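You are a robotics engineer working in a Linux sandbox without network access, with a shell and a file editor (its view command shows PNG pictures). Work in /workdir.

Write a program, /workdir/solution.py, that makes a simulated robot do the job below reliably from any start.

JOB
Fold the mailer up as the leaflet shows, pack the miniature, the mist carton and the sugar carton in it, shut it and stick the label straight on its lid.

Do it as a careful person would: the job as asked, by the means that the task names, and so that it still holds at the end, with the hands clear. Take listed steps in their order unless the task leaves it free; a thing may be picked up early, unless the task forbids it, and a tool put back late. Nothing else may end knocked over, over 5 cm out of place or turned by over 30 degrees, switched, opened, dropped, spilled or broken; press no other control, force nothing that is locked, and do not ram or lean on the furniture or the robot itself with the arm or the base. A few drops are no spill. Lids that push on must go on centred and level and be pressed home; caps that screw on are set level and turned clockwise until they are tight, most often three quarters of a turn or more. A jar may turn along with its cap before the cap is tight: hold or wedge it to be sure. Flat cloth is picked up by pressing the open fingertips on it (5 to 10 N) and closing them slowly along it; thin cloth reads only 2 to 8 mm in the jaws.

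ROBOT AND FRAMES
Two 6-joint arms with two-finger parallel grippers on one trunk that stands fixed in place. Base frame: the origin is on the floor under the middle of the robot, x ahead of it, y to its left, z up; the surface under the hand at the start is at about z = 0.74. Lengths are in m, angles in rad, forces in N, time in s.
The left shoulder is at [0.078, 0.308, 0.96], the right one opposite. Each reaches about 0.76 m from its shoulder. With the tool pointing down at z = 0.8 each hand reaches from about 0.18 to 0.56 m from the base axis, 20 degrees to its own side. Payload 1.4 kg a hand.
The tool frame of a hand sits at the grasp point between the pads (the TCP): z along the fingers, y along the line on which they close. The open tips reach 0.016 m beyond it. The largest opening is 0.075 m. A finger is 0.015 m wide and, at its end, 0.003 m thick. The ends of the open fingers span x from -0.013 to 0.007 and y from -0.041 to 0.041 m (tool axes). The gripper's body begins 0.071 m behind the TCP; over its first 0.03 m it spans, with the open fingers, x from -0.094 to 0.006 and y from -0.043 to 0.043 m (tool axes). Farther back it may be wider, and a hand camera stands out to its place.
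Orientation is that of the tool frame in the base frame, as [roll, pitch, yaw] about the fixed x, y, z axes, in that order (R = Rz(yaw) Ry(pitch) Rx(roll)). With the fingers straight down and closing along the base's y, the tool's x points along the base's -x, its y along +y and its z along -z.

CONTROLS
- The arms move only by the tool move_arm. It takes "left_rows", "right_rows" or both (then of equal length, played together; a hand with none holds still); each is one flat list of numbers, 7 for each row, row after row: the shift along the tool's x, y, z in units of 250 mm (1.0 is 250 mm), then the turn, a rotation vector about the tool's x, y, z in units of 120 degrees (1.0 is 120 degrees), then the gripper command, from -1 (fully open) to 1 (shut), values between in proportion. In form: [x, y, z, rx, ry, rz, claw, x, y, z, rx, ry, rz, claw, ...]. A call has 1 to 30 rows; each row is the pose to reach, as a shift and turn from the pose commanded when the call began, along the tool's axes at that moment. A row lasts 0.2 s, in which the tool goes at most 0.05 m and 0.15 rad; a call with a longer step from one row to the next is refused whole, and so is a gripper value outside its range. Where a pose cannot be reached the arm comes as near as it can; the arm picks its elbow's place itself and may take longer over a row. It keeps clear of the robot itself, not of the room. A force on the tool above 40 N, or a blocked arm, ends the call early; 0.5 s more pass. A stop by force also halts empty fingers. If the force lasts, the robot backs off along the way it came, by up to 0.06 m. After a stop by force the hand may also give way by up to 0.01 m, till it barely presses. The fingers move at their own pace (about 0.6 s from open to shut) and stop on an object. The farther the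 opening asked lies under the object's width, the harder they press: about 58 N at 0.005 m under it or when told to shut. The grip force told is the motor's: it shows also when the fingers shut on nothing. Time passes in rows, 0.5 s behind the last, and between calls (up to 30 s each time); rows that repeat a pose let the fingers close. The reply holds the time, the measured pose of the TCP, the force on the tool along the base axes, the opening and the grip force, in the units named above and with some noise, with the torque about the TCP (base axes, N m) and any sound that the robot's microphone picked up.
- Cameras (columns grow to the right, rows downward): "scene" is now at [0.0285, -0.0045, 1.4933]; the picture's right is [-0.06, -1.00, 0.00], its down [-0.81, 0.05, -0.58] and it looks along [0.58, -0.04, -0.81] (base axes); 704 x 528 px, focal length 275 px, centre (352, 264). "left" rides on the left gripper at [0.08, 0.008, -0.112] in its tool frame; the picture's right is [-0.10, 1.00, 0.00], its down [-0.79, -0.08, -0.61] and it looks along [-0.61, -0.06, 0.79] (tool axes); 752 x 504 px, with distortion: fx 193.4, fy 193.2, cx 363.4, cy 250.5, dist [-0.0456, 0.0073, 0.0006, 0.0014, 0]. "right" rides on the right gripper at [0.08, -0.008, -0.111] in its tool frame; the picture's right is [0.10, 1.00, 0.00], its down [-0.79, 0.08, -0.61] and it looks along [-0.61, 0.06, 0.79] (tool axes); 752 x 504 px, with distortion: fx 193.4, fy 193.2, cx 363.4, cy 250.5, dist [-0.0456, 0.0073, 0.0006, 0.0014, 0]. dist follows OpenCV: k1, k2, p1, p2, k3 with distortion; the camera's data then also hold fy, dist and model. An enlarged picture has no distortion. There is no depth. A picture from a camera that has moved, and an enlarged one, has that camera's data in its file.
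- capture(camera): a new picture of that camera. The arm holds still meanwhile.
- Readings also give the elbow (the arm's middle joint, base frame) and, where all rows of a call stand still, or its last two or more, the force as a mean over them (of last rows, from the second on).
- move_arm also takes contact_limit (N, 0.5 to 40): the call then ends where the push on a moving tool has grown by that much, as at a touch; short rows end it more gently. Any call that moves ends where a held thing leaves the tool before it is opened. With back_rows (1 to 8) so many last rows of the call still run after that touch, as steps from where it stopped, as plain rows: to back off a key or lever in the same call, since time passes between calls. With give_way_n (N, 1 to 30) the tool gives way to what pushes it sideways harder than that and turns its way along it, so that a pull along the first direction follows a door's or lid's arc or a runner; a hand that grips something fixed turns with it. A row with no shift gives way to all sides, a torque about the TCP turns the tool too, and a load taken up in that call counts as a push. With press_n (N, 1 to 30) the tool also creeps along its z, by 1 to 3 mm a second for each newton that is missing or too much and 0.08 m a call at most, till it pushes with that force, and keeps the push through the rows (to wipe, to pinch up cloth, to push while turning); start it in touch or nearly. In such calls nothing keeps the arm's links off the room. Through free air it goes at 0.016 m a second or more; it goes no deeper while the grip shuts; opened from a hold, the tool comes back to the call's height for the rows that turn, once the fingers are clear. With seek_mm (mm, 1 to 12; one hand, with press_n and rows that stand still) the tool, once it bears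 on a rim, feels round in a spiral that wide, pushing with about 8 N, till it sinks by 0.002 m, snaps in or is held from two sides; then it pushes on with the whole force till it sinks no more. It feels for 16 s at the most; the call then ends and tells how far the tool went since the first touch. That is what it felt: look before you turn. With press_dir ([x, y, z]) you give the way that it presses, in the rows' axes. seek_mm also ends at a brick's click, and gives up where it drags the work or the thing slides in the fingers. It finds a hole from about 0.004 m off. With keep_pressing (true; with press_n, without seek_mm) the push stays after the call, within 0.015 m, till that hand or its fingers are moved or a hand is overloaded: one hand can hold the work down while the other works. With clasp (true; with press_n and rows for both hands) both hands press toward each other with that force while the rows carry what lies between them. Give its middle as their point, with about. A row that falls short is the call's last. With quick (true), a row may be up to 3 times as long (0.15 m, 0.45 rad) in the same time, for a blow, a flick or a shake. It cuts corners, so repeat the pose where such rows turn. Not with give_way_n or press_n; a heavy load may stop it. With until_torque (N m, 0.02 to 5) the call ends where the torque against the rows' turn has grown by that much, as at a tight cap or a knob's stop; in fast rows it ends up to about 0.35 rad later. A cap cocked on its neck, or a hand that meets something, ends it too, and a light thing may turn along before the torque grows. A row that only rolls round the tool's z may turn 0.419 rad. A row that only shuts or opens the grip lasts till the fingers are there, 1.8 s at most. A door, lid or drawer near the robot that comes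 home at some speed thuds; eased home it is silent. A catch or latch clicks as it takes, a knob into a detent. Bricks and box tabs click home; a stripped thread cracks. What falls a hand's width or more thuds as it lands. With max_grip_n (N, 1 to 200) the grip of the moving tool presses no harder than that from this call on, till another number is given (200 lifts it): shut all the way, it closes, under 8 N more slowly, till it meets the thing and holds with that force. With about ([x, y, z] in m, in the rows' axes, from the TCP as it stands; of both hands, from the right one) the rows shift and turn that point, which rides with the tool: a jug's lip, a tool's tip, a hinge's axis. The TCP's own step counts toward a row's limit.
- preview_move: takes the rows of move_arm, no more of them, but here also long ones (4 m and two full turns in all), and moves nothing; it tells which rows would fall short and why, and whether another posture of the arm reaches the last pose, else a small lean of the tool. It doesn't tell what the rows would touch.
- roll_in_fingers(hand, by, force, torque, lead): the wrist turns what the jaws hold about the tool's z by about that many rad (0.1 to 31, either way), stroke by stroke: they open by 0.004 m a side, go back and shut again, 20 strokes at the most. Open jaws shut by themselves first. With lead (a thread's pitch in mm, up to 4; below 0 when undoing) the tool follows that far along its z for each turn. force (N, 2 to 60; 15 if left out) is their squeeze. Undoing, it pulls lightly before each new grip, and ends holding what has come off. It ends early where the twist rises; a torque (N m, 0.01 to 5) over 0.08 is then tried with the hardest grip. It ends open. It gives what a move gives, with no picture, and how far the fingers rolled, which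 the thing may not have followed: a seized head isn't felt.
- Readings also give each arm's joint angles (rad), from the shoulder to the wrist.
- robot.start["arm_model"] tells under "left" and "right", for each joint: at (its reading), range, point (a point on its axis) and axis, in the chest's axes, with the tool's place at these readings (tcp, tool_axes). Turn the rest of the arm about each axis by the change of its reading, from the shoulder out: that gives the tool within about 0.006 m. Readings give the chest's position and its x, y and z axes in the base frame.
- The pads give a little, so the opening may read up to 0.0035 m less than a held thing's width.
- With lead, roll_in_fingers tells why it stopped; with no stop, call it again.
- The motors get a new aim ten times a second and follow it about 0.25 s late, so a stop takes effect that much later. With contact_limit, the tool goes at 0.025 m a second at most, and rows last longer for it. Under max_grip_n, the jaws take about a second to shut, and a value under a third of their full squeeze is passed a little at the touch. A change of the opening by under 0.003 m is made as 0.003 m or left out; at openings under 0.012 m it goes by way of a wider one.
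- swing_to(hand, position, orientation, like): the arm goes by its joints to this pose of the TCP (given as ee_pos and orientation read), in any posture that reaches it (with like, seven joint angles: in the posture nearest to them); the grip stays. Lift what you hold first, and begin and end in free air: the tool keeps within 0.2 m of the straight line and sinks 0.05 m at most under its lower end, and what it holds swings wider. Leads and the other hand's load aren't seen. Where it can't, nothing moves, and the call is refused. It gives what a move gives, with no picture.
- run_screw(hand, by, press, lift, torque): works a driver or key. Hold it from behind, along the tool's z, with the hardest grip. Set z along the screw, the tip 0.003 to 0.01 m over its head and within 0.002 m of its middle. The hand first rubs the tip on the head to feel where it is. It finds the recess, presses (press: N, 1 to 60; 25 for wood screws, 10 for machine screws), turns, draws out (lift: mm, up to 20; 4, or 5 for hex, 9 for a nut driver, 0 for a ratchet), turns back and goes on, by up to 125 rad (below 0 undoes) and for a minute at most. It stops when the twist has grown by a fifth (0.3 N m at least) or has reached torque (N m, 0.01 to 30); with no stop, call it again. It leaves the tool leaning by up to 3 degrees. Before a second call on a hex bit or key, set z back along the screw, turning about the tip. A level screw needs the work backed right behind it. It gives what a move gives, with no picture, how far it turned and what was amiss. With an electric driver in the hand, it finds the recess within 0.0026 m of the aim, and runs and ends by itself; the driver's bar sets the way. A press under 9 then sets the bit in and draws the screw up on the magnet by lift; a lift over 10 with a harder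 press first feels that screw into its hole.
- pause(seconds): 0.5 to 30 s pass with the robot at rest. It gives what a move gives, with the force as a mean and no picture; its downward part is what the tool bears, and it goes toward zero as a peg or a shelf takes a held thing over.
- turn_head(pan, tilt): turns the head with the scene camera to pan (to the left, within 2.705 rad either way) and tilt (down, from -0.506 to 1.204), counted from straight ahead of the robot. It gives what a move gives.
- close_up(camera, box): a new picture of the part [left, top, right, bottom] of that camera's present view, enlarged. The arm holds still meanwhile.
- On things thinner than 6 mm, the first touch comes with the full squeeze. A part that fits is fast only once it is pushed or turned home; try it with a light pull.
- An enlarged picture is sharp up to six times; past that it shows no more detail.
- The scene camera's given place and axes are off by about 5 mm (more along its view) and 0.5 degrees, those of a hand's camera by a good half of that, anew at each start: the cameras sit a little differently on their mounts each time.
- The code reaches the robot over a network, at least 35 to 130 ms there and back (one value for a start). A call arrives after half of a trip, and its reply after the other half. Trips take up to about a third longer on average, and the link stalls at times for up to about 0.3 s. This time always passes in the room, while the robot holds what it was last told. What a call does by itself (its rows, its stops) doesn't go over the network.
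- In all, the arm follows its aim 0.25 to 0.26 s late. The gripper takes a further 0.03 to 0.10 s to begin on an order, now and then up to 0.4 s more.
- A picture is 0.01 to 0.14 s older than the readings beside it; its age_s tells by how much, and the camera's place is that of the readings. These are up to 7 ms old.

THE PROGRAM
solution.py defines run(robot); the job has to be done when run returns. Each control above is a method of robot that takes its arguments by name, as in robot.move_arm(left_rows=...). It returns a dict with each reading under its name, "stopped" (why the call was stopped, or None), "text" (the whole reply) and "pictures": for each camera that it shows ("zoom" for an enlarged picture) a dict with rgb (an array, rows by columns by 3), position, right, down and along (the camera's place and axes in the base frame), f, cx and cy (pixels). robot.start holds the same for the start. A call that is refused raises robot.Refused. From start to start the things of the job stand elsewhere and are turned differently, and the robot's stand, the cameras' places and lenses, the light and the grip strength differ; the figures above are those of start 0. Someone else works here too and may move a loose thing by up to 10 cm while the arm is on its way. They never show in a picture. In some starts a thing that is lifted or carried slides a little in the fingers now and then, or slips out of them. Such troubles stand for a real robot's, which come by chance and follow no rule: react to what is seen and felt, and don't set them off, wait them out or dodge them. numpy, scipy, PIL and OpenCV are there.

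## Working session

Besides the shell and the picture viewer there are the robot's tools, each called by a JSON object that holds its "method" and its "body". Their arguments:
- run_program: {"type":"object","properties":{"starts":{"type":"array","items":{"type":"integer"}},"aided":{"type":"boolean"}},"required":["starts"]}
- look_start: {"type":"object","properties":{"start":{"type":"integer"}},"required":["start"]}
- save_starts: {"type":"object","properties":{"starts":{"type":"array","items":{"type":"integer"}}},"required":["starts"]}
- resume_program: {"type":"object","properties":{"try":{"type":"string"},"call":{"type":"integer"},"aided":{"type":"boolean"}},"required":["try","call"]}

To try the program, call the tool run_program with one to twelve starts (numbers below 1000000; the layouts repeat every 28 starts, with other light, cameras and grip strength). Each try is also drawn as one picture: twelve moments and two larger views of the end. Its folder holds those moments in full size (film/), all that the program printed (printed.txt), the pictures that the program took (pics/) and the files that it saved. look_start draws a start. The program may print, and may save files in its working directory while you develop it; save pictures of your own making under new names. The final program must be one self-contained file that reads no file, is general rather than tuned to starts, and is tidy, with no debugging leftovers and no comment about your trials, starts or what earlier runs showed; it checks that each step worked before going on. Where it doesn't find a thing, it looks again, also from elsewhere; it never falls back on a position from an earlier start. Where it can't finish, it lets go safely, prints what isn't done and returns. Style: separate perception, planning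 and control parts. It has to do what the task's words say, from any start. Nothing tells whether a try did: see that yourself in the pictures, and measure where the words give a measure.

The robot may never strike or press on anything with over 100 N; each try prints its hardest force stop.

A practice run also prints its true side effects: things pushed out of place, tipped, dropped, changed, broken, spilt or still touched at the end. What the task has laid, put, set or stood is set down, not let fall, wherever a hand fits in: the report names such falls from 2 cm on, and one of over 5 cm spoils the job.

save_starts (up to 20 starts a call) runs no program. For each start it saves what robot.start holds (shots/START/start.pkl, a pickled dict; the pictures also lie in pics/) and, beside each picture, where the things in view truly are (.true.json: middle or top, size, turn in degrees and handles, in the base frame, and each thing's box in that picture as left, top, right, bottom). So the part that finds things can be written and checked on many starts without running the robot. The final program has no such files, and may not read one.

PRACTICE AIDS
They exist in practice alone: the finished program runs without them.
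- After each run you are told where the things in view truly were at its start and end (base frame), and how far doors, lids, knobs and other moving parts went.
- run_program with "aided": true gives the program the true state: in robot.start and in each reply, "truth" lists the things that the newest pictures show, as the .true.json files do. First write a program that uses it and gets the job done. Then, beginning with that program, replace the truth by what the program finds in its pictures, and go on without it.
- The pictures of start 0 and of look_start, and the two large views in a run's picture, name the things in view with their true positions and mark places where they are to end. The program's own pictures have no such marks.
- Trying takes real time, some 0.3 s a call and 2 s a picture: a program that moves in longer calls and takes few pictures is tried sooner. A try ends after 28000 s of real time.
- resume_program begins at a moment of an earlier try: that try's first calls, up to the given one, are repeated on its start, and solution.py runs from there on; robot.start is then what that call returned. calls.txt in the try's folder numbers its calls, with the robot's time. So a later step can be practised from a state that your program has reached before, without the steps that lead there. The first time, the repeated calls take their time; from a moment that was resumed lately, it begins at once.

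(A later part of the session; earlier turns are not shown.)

```bash
cd /workdir; awk '/^== /{s=$2} s==5' runs/109_start417/out.txt | cut -c1-140 | head -44; awk '/^== /{s=$2} s==6' runs/109_start417/out.txt | cut -c1-140 | head -6; echo; awk '/^== /{s=$2} s>=13' runs/109_start312/out.txt | cut -c1-170 | head -24
```

```text
== 5 the back and left walls state451 t=506
#455 take sugar carton lean 0 [-2.  0.  0.]
#483 aside sugar carton [0.53 0.46 0.74] -90
#487 take mist carton lean 30 [-4.  1.  0.]
#515 aside mist carton [0.44 0.49 0.74] -120
#531 slid 6/6 to [0.422 0.06 ] -98
 532 park |7,-1,1
 535 park |7,-1,1
 538 obs moved 6,-1,1
#554 slid 5/5 to [0.428 0.04 ] -100
#570 back -1
 579 turned R(e 2,2,0 L 0,-2,3 w2) F=93 B=51 beR=90 |1,-2,-1 t3
 587 turned R(e 1,0,6 L -1,2,-2 w2) F=90 B=82 
 595 turned R(e -0,-0,0 L 0,-1,2 w2) B=86 
 609 lid back L(e 1,-2,0 L -2,4,-5 w0) Lid=-44 Fl=-4 
 613 obs Lid=-23 
 618 raised R(e 0,-1,-0 L 0,-1,2 w2) F=87 B=60 |1,3,1 t27
 625 obs B=87 oL=10 tL=6 iL=5 
#626 back 88
 629 90 L(e -2,-0,1 L -1,0,-2 w58) oL=85 
 635 inside L(e -6,3,2 L 8,0,2 w32) feL=89 beL=89 oL=89 tL=97 iL=64 feR=85 |-3,4,-3
 638 out 15 L(e 5,13,7 L 14,-1,2 w32) R(e 10,-5,-8 L 7,-0,-19 w2) feR=82 beR=83 |-8,11,-8
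 641 down L(e 5,9,5 L 15,0,-14 w32) R(e 10,-5,-8 L 7,-0,-19 w2) iL=67 |-8,11,-8
 646 out 16 L(e 8,14,11 L 14,-1,4 w32) R(e 10,-4,-7 L 8,0,-20 w2) tL=93 |-9,13,-9
 649 down L(e 9,9,6 L 15,0,-15 w32) R(e 10,-4,-7 L 8,-0,-20 w2) tL=88 iL=77 |-9,13,-9
 652 obs iL~90 beR~97 moved -10,14,-9
 655 out 16 L(e 17,17,15 L 13,-0,-1 w32) R(e 4,-4,-8 L 9,-0,-19 w2) tL=72 iL=102 feR=73 beR=71 |-13,15,-10
 658 down L(e 17,2,-5 L 13,-1,-11 w32) R(e 4,-4,-8 L 9,-0,-19 w2) |-13,14,-10
 661 obs tL~90 iL~90 feR~86 beR~97 moved -14,15,-10
 664 out 17 L(e 28,14,17 L 12,0,0 w32) R(e -2,-4,-8 L 10,-1,-18 w2) iL=110 beR=55 oR=3 |-17,24,-16 t3
#666 heard: click
 667 down L(e 32,-3,-8 L 12,-2,-10 w32) R(e -3,-5,-8 L 10,-0,-19 w2) tL=80 iL=100 |-17,23,-15
 671 obs feR~86 beR~97 moved -15,24,-16
 678 park beR=79 
 685 park F=71 
 688 obs Lid~-26 oL~90
== 6 the right wall state688 t=770
 691 obs F~90 feR~86 beR~97
making room: the jaws have missed the front wall
 702 SEARCH
 704 SEARCH
 706 obs F=66  F~90 feR~86 beR~97 moved 16,15,-21 MIS 0.13

== 13 shutting the lid state886 t=955
#896 drawn 6/6 to [ 0.403 -0.   ] -80
 901 park F=91 |1,-3,-1
 918 side top 7 L(e -2,-1,1 L -1,0,-8 w29) tL=87 iL=93 
 921 side top 13 L(e -1,-3,-2 L -0,0,-13 w29) tL=95 iL=85 
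 924 side top 20 L(e -0,-7,-5 L 1,-0,-19 w29) 
   lag/extra  -4/-0.2 1/0.0 -2/-0.1 1/0.2 -1/0.4 -4/-0.1 -2/-0.3 2/0.1 6/1.1 5/1.8 4/2.3 11/4.0
 954 tucked R(e 4,7,10 L -2,7,-8 w53) Lid=48 Fl=115 |-2,3,2
 957 astride R(e 2,8,10 L -1,4,-10 w53) |-2,3,2
 960 67 R(e 1,14,2 L -1,-2,-4 w72) Lid=51 Fl=97 wL=104 |-2,3,2
   lag/extra  7/0.2 4/-0.4 4/-0.8 2/-1.0
 975 home R(e 1,8,-4 L -0,-1,-18 w72) Lid=85 Fl=55 wL=100 |-2,3,2
 978 park Lid=64 Fl=60 |-2,3,2
 981 park |-2,3,2
 984 obs moved 5,6,7
== 14 the label state984 t=1032
 1005 obs Lid=50 Fl=65 |-1,3,0 Lid~90 Fl~90 wR~90
#1006 held label (array([-0.0008,  0.0051,  0.    ]), np.float64(0.864244668515269))
 1025 park Lid=85 Fl=58 |0,4,0
 1038 park Lid=52 |16,-38,11
 1042 obs |-2,3,-0 moved 18,-41,11
#1042 label None
== 14 the label state1042 t=1102
 1045 obs Lid=65 |-0,11,4 Lid~90 Fl~90 moved 8,-16,0 MIS 0.08
```

```bash
cd /workdir && ls src dev runs | head -120 && wc -l src/*
```

```text
dev:
all.py
alldry.sh
base.py
chk.py
cl.py
clicks.py
close1.py
dbg.py
dry.py
e1.py
e10.py
e11.py
e12.py
e13.py
e14.py
e2.py
e3.py
e4.py
e5.py
e6.py
e7.py
e8.py
e9.py
ed.py
f1.py
f2.py
f3.py
f4.py
f5.py
f6.py
f7.py
final.py
g1.py
g2.py
g3.py
g4.py
g5.py
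geom.py
h1.py
h2.py
h3.py
h4.py
h5.py
k1.py
k2.py
k3.py
k4.py
k5.py
k6.py
kin.py
knocks.py
light.py
lp.py
m1.py
mc.py
mc.sh
mcs.sh
mk.sh
mont.py
ms.py
n1.py
n2.py
o.sh
off.py
p13.py
peek.py
plans.py
pt.py
rp.py
scan.py
see.py
show.sh
sol_096.py
sol_102.py
sol_105.py
spheres.pkl
src_096
src_098
src_102
src_104
src_105
zs.py

runs:
002_start0
003_start5
004_start5
005_start5
006_start5
007_start5
008_start5
009_start5
010_start5
011_start5
012_start5
013_start5
014_start5
015_start5
016_start5
017_start5
018_start5
019_start5
020_start5
021_start5
022_start5
023_start5
024_start5
025_start5
026_start5
027_start5
028_start5
029_start5
030_start5
031_start5
032_start5
033_start5
034_start5
035_start5
036_start5
   239 src/00_head.py
   167 src/05_model.py
   153 src/10_see.py
   105 src/12_things.py
   133 src/14_mailer.py
   221 src/20_poses.py
   302 src/22_plan.py
   229 src/30_rig.py
   162 src/32_hand.py
   382 src/40_fold.py
   178 src/42_cartons.py
   364 src/60_job.py
  2635 total
```

```bash
cd /workdir && cat src/40_fold*
```

```text
# ----------------------------------------------------------------------------------------------
# Control: the motions of folding
# ----------------------------------------------------------------------------------------------

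RAISED = 22.   # from this angle on, a finger surely gets under a panel
ATTEMPTS = 4


def lift_edge(hand, panel, ear):
    """Bend a flat ear up a little by the friction of a fingertip on its edge, so that a finger gets under it; gives its angle."""
    start, ear = panel.at(0, -0.4, press=0, clear=7), ear + hand.side
    for squeeze in (7., 8.5, 8.5):
        if hand.job.box.angles[ear] >= RAISED:
            break
        hand.reach(start.shifted(0.025 * UP))
        hand.feel(start)
        edge = [panel.at(0, -0.4, force, 0) for force in (0, 1, squeeze)]
        hand.go(start, *(aim.pushing(aim.push - 2 * UP) for aim in edge), speed=0.02)
        hand.job.note('edge', hand)
        hand.follow([panel.at(angle, -0.4, squeeze) for angle in steps(0, 36, 9)], 5, speed=0.02)
        hand.job.note('lifted', hand)
        slipped = np.linalg.norm(hand.lag[:2]) > 0.015
        hand.go(panel.at(36, -0.4, press=0), panel.at(36, 0, press=0, clear=25), speed=0.04)
        if not slipped:
            break
        hand.job.observe([ear])
    return hand.job.box.angles[ear]


def swing_over(hand, panel, first, last, most):
    """Get a finger behind a panel that stands at an angle, swing it over its crease and let it spring back."""
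    depth = panel.depth(first)
    hand.reach(panel.at(first, depth, press=0, clear=15, up=12))
    hand.go(panel.at(first, depth, press=0, clear=15), speed=0.06)
    hand.settle()
    hand.go(panel.at(first, depth, press=0), panel.at(first, depth, 3), speed=0.04)
    hand.job.note('behind', hand)
    hand.follow([panel.at(angle, np.interp(angle, (first, first + 40), (depth, 14)), np.interp(angle, (20, 60), (3, 0)))
                 for angle in steps(first, last, 12)], most)
    hand.job.note('over', hand)
    hand.wait(6)
    hand.go(*(panel.at(angle, 14, press=0) for angle in steps(last, 70, 12)), speed=0.08)
    hand.go(hand.aim.shifted((10 * panel.way + 45 * UP) / 1000))
    hand.park()


def fold_back_ear(hand, holder):
    holder.press(fingertip((35, 76), (20, 0)), 22)
    angle = lift_edge(hand, BACK_EAR_EDGE, 'back ear')
    swing_over(hand, BACK_EAR, max(angle - 12, 12), 165, 6)
    holder.lift_off()


def tilt_front_wall(hand):
    """Raise the wall a little by its ear."""
    width = np.interp(lift_edge(hand, FRONT_EAR_EDGE, 'front ear'), (25, 45), (30, 50))
    hand.job.note('ear set', hand)
    hand.reach(under_front_ear(150, 30, width))
    hand.feel(under_front_ear(150, 1.1, width))
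    hand.go(under_front_ear(142, 3.3, width), under_front_ear(120, 4, width), speed=0.04)
    hand.job.note('under', hand)
    if np.linalg.norm(hand.lag) > 0.009:
        raise Trouble('the finger does not get under the ear')
    clamp = pose(on('front earR', (108, -80, 1.5), **{'front earR': 35}), (55, 0))
    hand.go(clamp.opened(12), clamp, clamp, speed=0.05)
    hand.go(*(clamp.carried(turning('front', 0, a)) for a in steps(0, 33, 6)), speed=0.05)
    hand.job.note('33', hand)
    hand.wait(3)
    loose = clamp.carried(turning('front', 0, 15)).opened(30)
    hand.go(clamp.carried(turning('front', 0, 15)), loose, loose.shifted(mm(45, 0, 35)), speed=0.08)
    hand.job.note('wall set', hand)


def fold_front_wall(hand, holder):
    holder.press(fingertip((45, 20), (22, 0)), 22)
    angle = hand.job.box.angles['front']
    if angle < RAISED:
        tilt_front_wall(hand)
    holder.go(holder.aim.pushing(-18 * UP))
    swing_over(hand, FRONT_WALL, max(angle - 12, 12), 155, 10)
    holder.lift_off()


def fold_front_ear(hand, holder):
    holder.press(fingertip((140, 0), (5, 0)), 15)
    hand.reach(on_front_ear(0, 44, 55, 85))
    hand.go(on_front_ear(0, 44, 0, 85))
    hand.go(on_front_ear(0, 10, 0, 87), on_front_ear(20), speed=0.06)
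    hand.go(*(on_front_ear(a) for a in steps(20, 162, 10)), speed=0.1)
    hand.job.note('162', hand)
    hand.wait(8)
    hand.go(*(on_front_ear(a) for a in steps(162, 90, 15)), on_front_ear(90, 25), on_front_ear(90, 25, 55))
    hand.park()
    holder.lift_off()


def hold_front_wall(hand):
    hand.hover(on_front_wall(90, 44, y=-50))
    hand.go(on_front_wall(width=44, y=-50))
    hand.go(on_front_wall(width=10), on_front_wall(), on_front_wall(), on_front_wall(down=12), speed=0.05)


def raise_back_wall(hand, angle):
    """Turn the wall up by its ear, in strokes between which it springs back; the hand ends holding it and pressing the mailer down."""
    wall, lean = (0, 6) if angle < 12 else (min(angle + 4, 80), 0)
    hand.reach(on_back_ear(wall, lean, 30, 40))
    hand.go(on_back_ear(wall, lean, 30))
    while True:
        turn = 91 - wall if wall > 40 else min(60 - lean, 87.4 - wall)
        hand.go(on_back_ear(wall, lean, 12), on_back_ear(wall, lean), on_back_ear(wall, lean), speed=0.05)
        hand.go(*(on_back_ear(wall + a, lean + a) for a in steps(0, turn, 6)), speed=0.08)
        hand.job.note('turned', hand)
        if wall > 40:
            break
        hand.wait(4)
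        rest = 0.6 * (wall + turn - 11)
        back = [on_back_ear(wall + a, lean + a) for a in steps(turn, rest - wall, 8)]
        hand.go(*back, back[-1].opened(14), on_back_ear(rest, 0, 14))
        wall, lean = rest, 0
    hand.go(hand.aim.pushing(-20 * UP), speed=0.04)


def release_ear(hand):
    loose = hand.aim.eased.opened(16)
    hand.go(hand.aim.eased, loose, speed=0.05)
    hand.go(loose.shifted(mm(0, -40, 60)))


def bend_lid_back(hand):
    hand.reach(against_lid(0, 30))
    hand.go(against_lid(0, 4), *(against_lid(a) for a in steps(0, -50, 8)), speed=0.08)
    hand.job.note('lid back', hand)
    hand.wait(3)
    hand.go(*(against_lid(a, 5) for a in steps(-50, -10, 10)), against_lid(0, 25))


def stand_side_up(hand, holder, lift):
    """The holder tips the mailer up so that the fingers get under the side's flat strip. Gives whether they have raised it."""
    job, held, outer = hand.job, holder.aim, 'outer' + hand.side
    hand.reach(under_side(255, 50))
    holder.go(held.eased, held.eased.shifted(lift / 1000 * UP), speed=0.06)
    hand.job.note('raised', holder)
    hand.go(under_side(255, 8))
    hand.go(under_side(215, 8), under_side(212, 30), speed=0.05)
    holder.go(held.eased, held, speed=0.06)
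    job.observe(**{outer: 15})
    if job.box.stands_open or job.back_angle() > 82:
        hand.go(*(behind_side(a) for a in steps(15, 90, 8)), speed=0.08)
        hand.job.note('90', hand)
        if not job.lies_flat(outer):
            return True
        hand.go(*(behind_side(a).eased for a in steps(90, 15, 15)))
    hand.go(under_side(255, 30), under_side(255, 50), speed=0.06)
    job.observe(**{outer: 0})
    return False


def roll_side(hand, holder):
    """Roll the inner wall over the ears, push its foot out and draw it down. Gives whether its tab has clicked."""
    hand.go(*(over_side(a) for a in steps(0, 150, 15)), speed=0.05)
    clicks, hand.rig.brace = hand.clicks, holder.name
    hand.go(inside_side(25, 6, -2), speed=0.03)
    hand.job.note('inside', hand)
    if np.linalg.norm(hand.lag) > 0.028:
        raise Trouble('the side has got away from the fingers')
    hand.job.box = hand.job.box.folded(**{panel + hand.side: 90 for panel in ('outer', 'top', 'inner')})
    for force in (15, 16, 16, 17, 17, 18):
        hand.go(inside_side(25, force, 10 - force), speed=0.03)
        hand.job.note(f'out {force}', hand, holder)
        hand.go(inside_side(22, force, force - 4), speed=0.03)
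        hand.job.note('down', hand, holder)
        hand.go(inside_side(22, 3), speed=0.03)
        if force > 15:
            hand.job.observe()
        if hand.clicks > clicks:
            break
    hand.go(inside_side(22, 0), speed=0.03)
    hand.rig.brace = None
    return hand.clicks > clicks


def leave_side(hand):
    hand.go(astride_side(20, 36, y=-10), speed=0.06)
    hand.go(astride_side(20, 90, y=-25))
    hand.park()


def seat_side(hand):
    """Press a side wall home whose tab has not been heard."""
    hold_by_side(hand)
    hand.lift_off()


def fold_first_side(hand, holder):
    """The back wall stands only while the holder has its ear; it is raised anew if that slips in the jaws."""
    for attempt in range(ATTEMPTS):
        hold_front_wall(hand)
        if attempt:
            release_ear(holder)
        hand.job.observe(front=90)
        raise_back_wall(holder, hand.job.back_angle())
        hand.go(on_front_wall(), on_front_wall(width=40), speed=0.06)
        hand.go(on_front_wall(90, 40))
        hand.job.observe(back=90)
        if not attempt:
            bend_lid_back(hand)
        hand.job.observe(lid=-25)
        if stand_side_up(hand, holder, 42):
            break
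    else:
        raise Trouble('the ear slips in the jaws')
    clicked = roll_side(hand, holder)
    release_ear(holder)
    holder.park()
    leave_side(hand)
    if not clicked:
        seat_side(hand)


def fold_second_side(hand, holder):
    for _ in range(ATTEMPTS):
        holder.hover(astride_side(24, 90, y=-25))
        holder.go(astride_side(24, 36, y=-15))
        holder.go(astride_side(0, 36, y=-15), astride_side(0, 36, y=-15), astride_side(0, 36, -10 * UP, y=-15), speed=0.05, max_grip_n=200)
        if stand_side_up(hand, holder, 35):
            break
        holder.go(holder.aim.eased, speed=0.06)
        leave_side(holder)
    else:
        raise Trouble('the side wall slips in the jaws')
    clicked = roll_side(hand, holder)
    leave_side(hand)
    holder.go(holder.aim.eased, speed=0.06)
    leave_side(holder)
    if not clicked:
        seat_side(hand)


def grip_box(hand):
    hand.hover(on_box_front(30, 45))
    hand.go(on_box_front(30))
    hand.go(on_box_front(10), on_box_front(), on_box_front(), on_box_front(down=10), speed=0.06, max_grip_n=200)
    if hand.empty:
        raise Trouble('the jaws have missed the front wall')
    hand.job.observe()


def release_box(hand):
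    hand.go(on_box_front(), on_box_front(24), speed=0.06)
    hand.go(on_box_front(24, 45))


def fold_wing(hand, holder):
    grip_box(holder)
    lid = hand.job.box.angles['lid']
    start = behind_wing(0, lid, 12, 0)
    hand.reach(start.shifted(mm(45, 0, 40)))
    hand.go(start)
    hand.go(*(behind_wing(a, np.interp(a, (0, 45), (lid, -8))) for a in steps(0, 172, 10)), speed=0.07)
    hand.job.note(172, hand)
    hand.wait(4)
    hand.go(*(behind_wing(a, -12, 4, 0) for a in steps(172, 80, 15)), speed=0.08)
    hand.go(hand.aim.shifted(mm(50, 0, 20)))
    hand.job.box = hand.job.box.folded(**{'wing' + hand.side: 100})
    hand.park()
    release_box(holder)


def fold_flap(hand, holder):
    grip_box(holder)
    lid = hand.job.box.angles['lid']
    hand.reach(on_flap(0, lid, 60, 60, -lid))
    hand.go(on_flap(0, lid, 60, 0, -lid))
    hand.go(on_flap(10, -10, 30), on_flap(10, -10), on_flap(10, -10), speed=0.06)
    hand.go(*(on_flap(a, np.interp(a, (10, 100), (-10, -28))) for a in steps(10, 100, 8)), speed=0.08)
    hand.job.note('folded', hand)
    hand.wait(4)
    hand.go(*(on_flap(a, -22) for a in steps(100, 58, 10)), on_flap(58, -22, 40), on_flap(58, -22, 40, 60))
    hand.job.box = hand.job.box.folded(flap=55)
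    hand.park()
    release_box(holder)


def hold_by_side(hand):
    """Hold the box down by the top of its side wall, out of the way of the lid's wing."""
    for x in (86.5, 83.5, 80.5):
        hand.hover(on_side_top(x, 30))
        hand.go(on_side_top(x, 6), speed=0.06)
        hand.settle()
        hand.go(on_side_top(x, 0, 3), speed=0.04)
        for force in (7, 13, 20):
            hand.go(on_side_top(x, 0, force), speed=0.04)
            hand.job.note(f'side top {force}', hand)
            if hand.lag[2] > 0.014:
                break
        else:
            hand.rig.brace = hand.name
            return
        hand.go(on_side_top(x + 30, 0, force), on_side_top(x + 30), on_side_top(x + 30, 30), speed=0.06)
    raise Trouble('the fingers slip off the side wall')


def shut_lid(hand, holder):
    """Fold the flap in, bring it down behind the front wall with the jaws astride it and the lid, and press the lid home."""
    hold_by_side(holder)
    hand.job.observe()
    lid, flap = hand.job.box.angles['lid'], max(hand.job.box.angles['flap'], 45)
    start = over_flap(lid, flap, 12)
    hand.reach(start.shifted(mm(30, 0, 40)))
    hand.go(start)
    way = [over_flap(max(lid, a), b) for a, b in ((lid, flap), (0, 68), (15, 80), (25, 95), (28, 106)) if b >= flap]
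    way += [over_flap(a, 115, width=52) for a in np.linspace(np.clip(lid, 30, 40), 62, 5)]
    hand.follow(way, 4)
    hand.job.note('tucked', hand)
    if np.linalg.norm(hand.lag) > 0.018:
        raise Trouble('the flap does not go in')
    hand.go(on_lid(63, 20, 52, 5, 2.5), speed=0.04)
    hand.job.note('astride', hand)
    hand.go(on_lid(65, 3, 52, 6), on_lid(67, 3, 72, 6), speed=0.04)
    hand.job.note('67', hand)
    holder.lift_off()
    holder.go(on_side_top(120, 30), speed=0.06)
    press_lid(hand)


def press_lid(hand):
    """Push the lid home, once more if the fingertip slides off its place."""
    for _ in range(2):
        hand.follow([on_lid(lid, 3, 72, 7) for lid in (76, 83, 90)], 5)
        hand.go(on_lid(90, 3, 72, 12), on_lid(90, 3, 72, 18), speed=0.04)
        hand.job.note('home', hand)
        home = np.linalg.norm(hand.lag) < 0.012
        hand.lift_off()
        if home:
            break
        hand.go(on_lid(55, 3, 72, 0), speed=0.06)


def move_by_wall(job, target):
    """Take the open box by its front wall and draw it toward another place."""
    def reaches():
        path = slide_path(job.box, target, job.table)
        return path, [stroke_length(hand.arm.model, on_box_front().of(hand.name), path, job.table) for hand in job.hands]

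    index = int(np.argmax(reaches()[1]))
    hand = job.hands[index]
    grip_box(hand)
    path, lengths = reaches()
    count = max(int(lengths[index]), 1)
    hand.within(Frame()).go(*(on_box_front(down=1).of(hand.name).carried(path[k]) for k in range(count)), speed=0.06)
    job.box = Mailer(path[count - 1], job.box.angles)
    job.note(f'drawn {count}/{len(path.p)} to {job.box.frame.p[:2].round(3)} {job.box.frame.yaw:.0f}')
    release_box(hand)


def slide(job, target):
    """Drag the mailer toward another place with both hands pressing on it."""
    here, path = job.box.frame, sure_part(job.box, slide_path(job.box, target, job.table), job.table)
    obstacles = {hand: job.obstacles(hand) for hand in HANDS}
    found = slide_grip(obstacles, touches(job.box, False), path) or slide_grip(obstacles, touches(job.box, True), path)
    if found is None:
        raise Trouble('the hands cannot get at the mailer to move it')
    grip, count = found
    for hand in job.hands:
        hand.hover(grip[hand.name].of(hand.name).shifted(0.02 * UP))
    if np.linalg.norm(job.box.frame.p - here.p) < 0.008:
        plans = {}
        for hand, touch in grip.items():
            aims = [touch.carried(path[k]) for k in range(count)]
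            drags = [DRAG * (b.tips - a.tips) / max(np.linalg.norm(b.tips - a.tips), 0.003) for a, b in zip(aims, aims[1:])]
            plans[hand] = [aims[0].shifted(0.006 * UP), aims[0], aims[0].pushing(-WEIGHT * UP), aims[0].pushing(drags[0] - WEIGHT * UP)]
            plans[hand] += [aim.pushing(drag - WEIGHT * UP) for aim, drag in zip(aims[1:], drags)]
        job.rig.move(0.04, **{hand: plan[:3] for hand, plan in plans.items()})
        job.rig.move(0.025, **{hand: plan[3:] for hand, plan in plans.items()})
        arms = job.rig.arms
        for _ in range(2):
            job.rig.move(0.025, **{hand: [arm.aim.pushing(arm.aim.push + np.clip(arm.lacking, -2, 2) * (1, 1, 0))] for hand, arm in arms.items()})
        job.box = Mailer(path[count - 1], job.box.angles)
        job.rig.move(0.06, **{hand: [arm.aim.pushing(-WEIGHT * UP), arm.aim.eased, arm.aim.eased.shifted(0.025 * UP)] for hand, arm in arms.items()})
        job.note(f'slid {count}/{len(path.p)} to {job.box.frame.p[:2].round(3)} {job.box.frame.yaw:.0f}')
```

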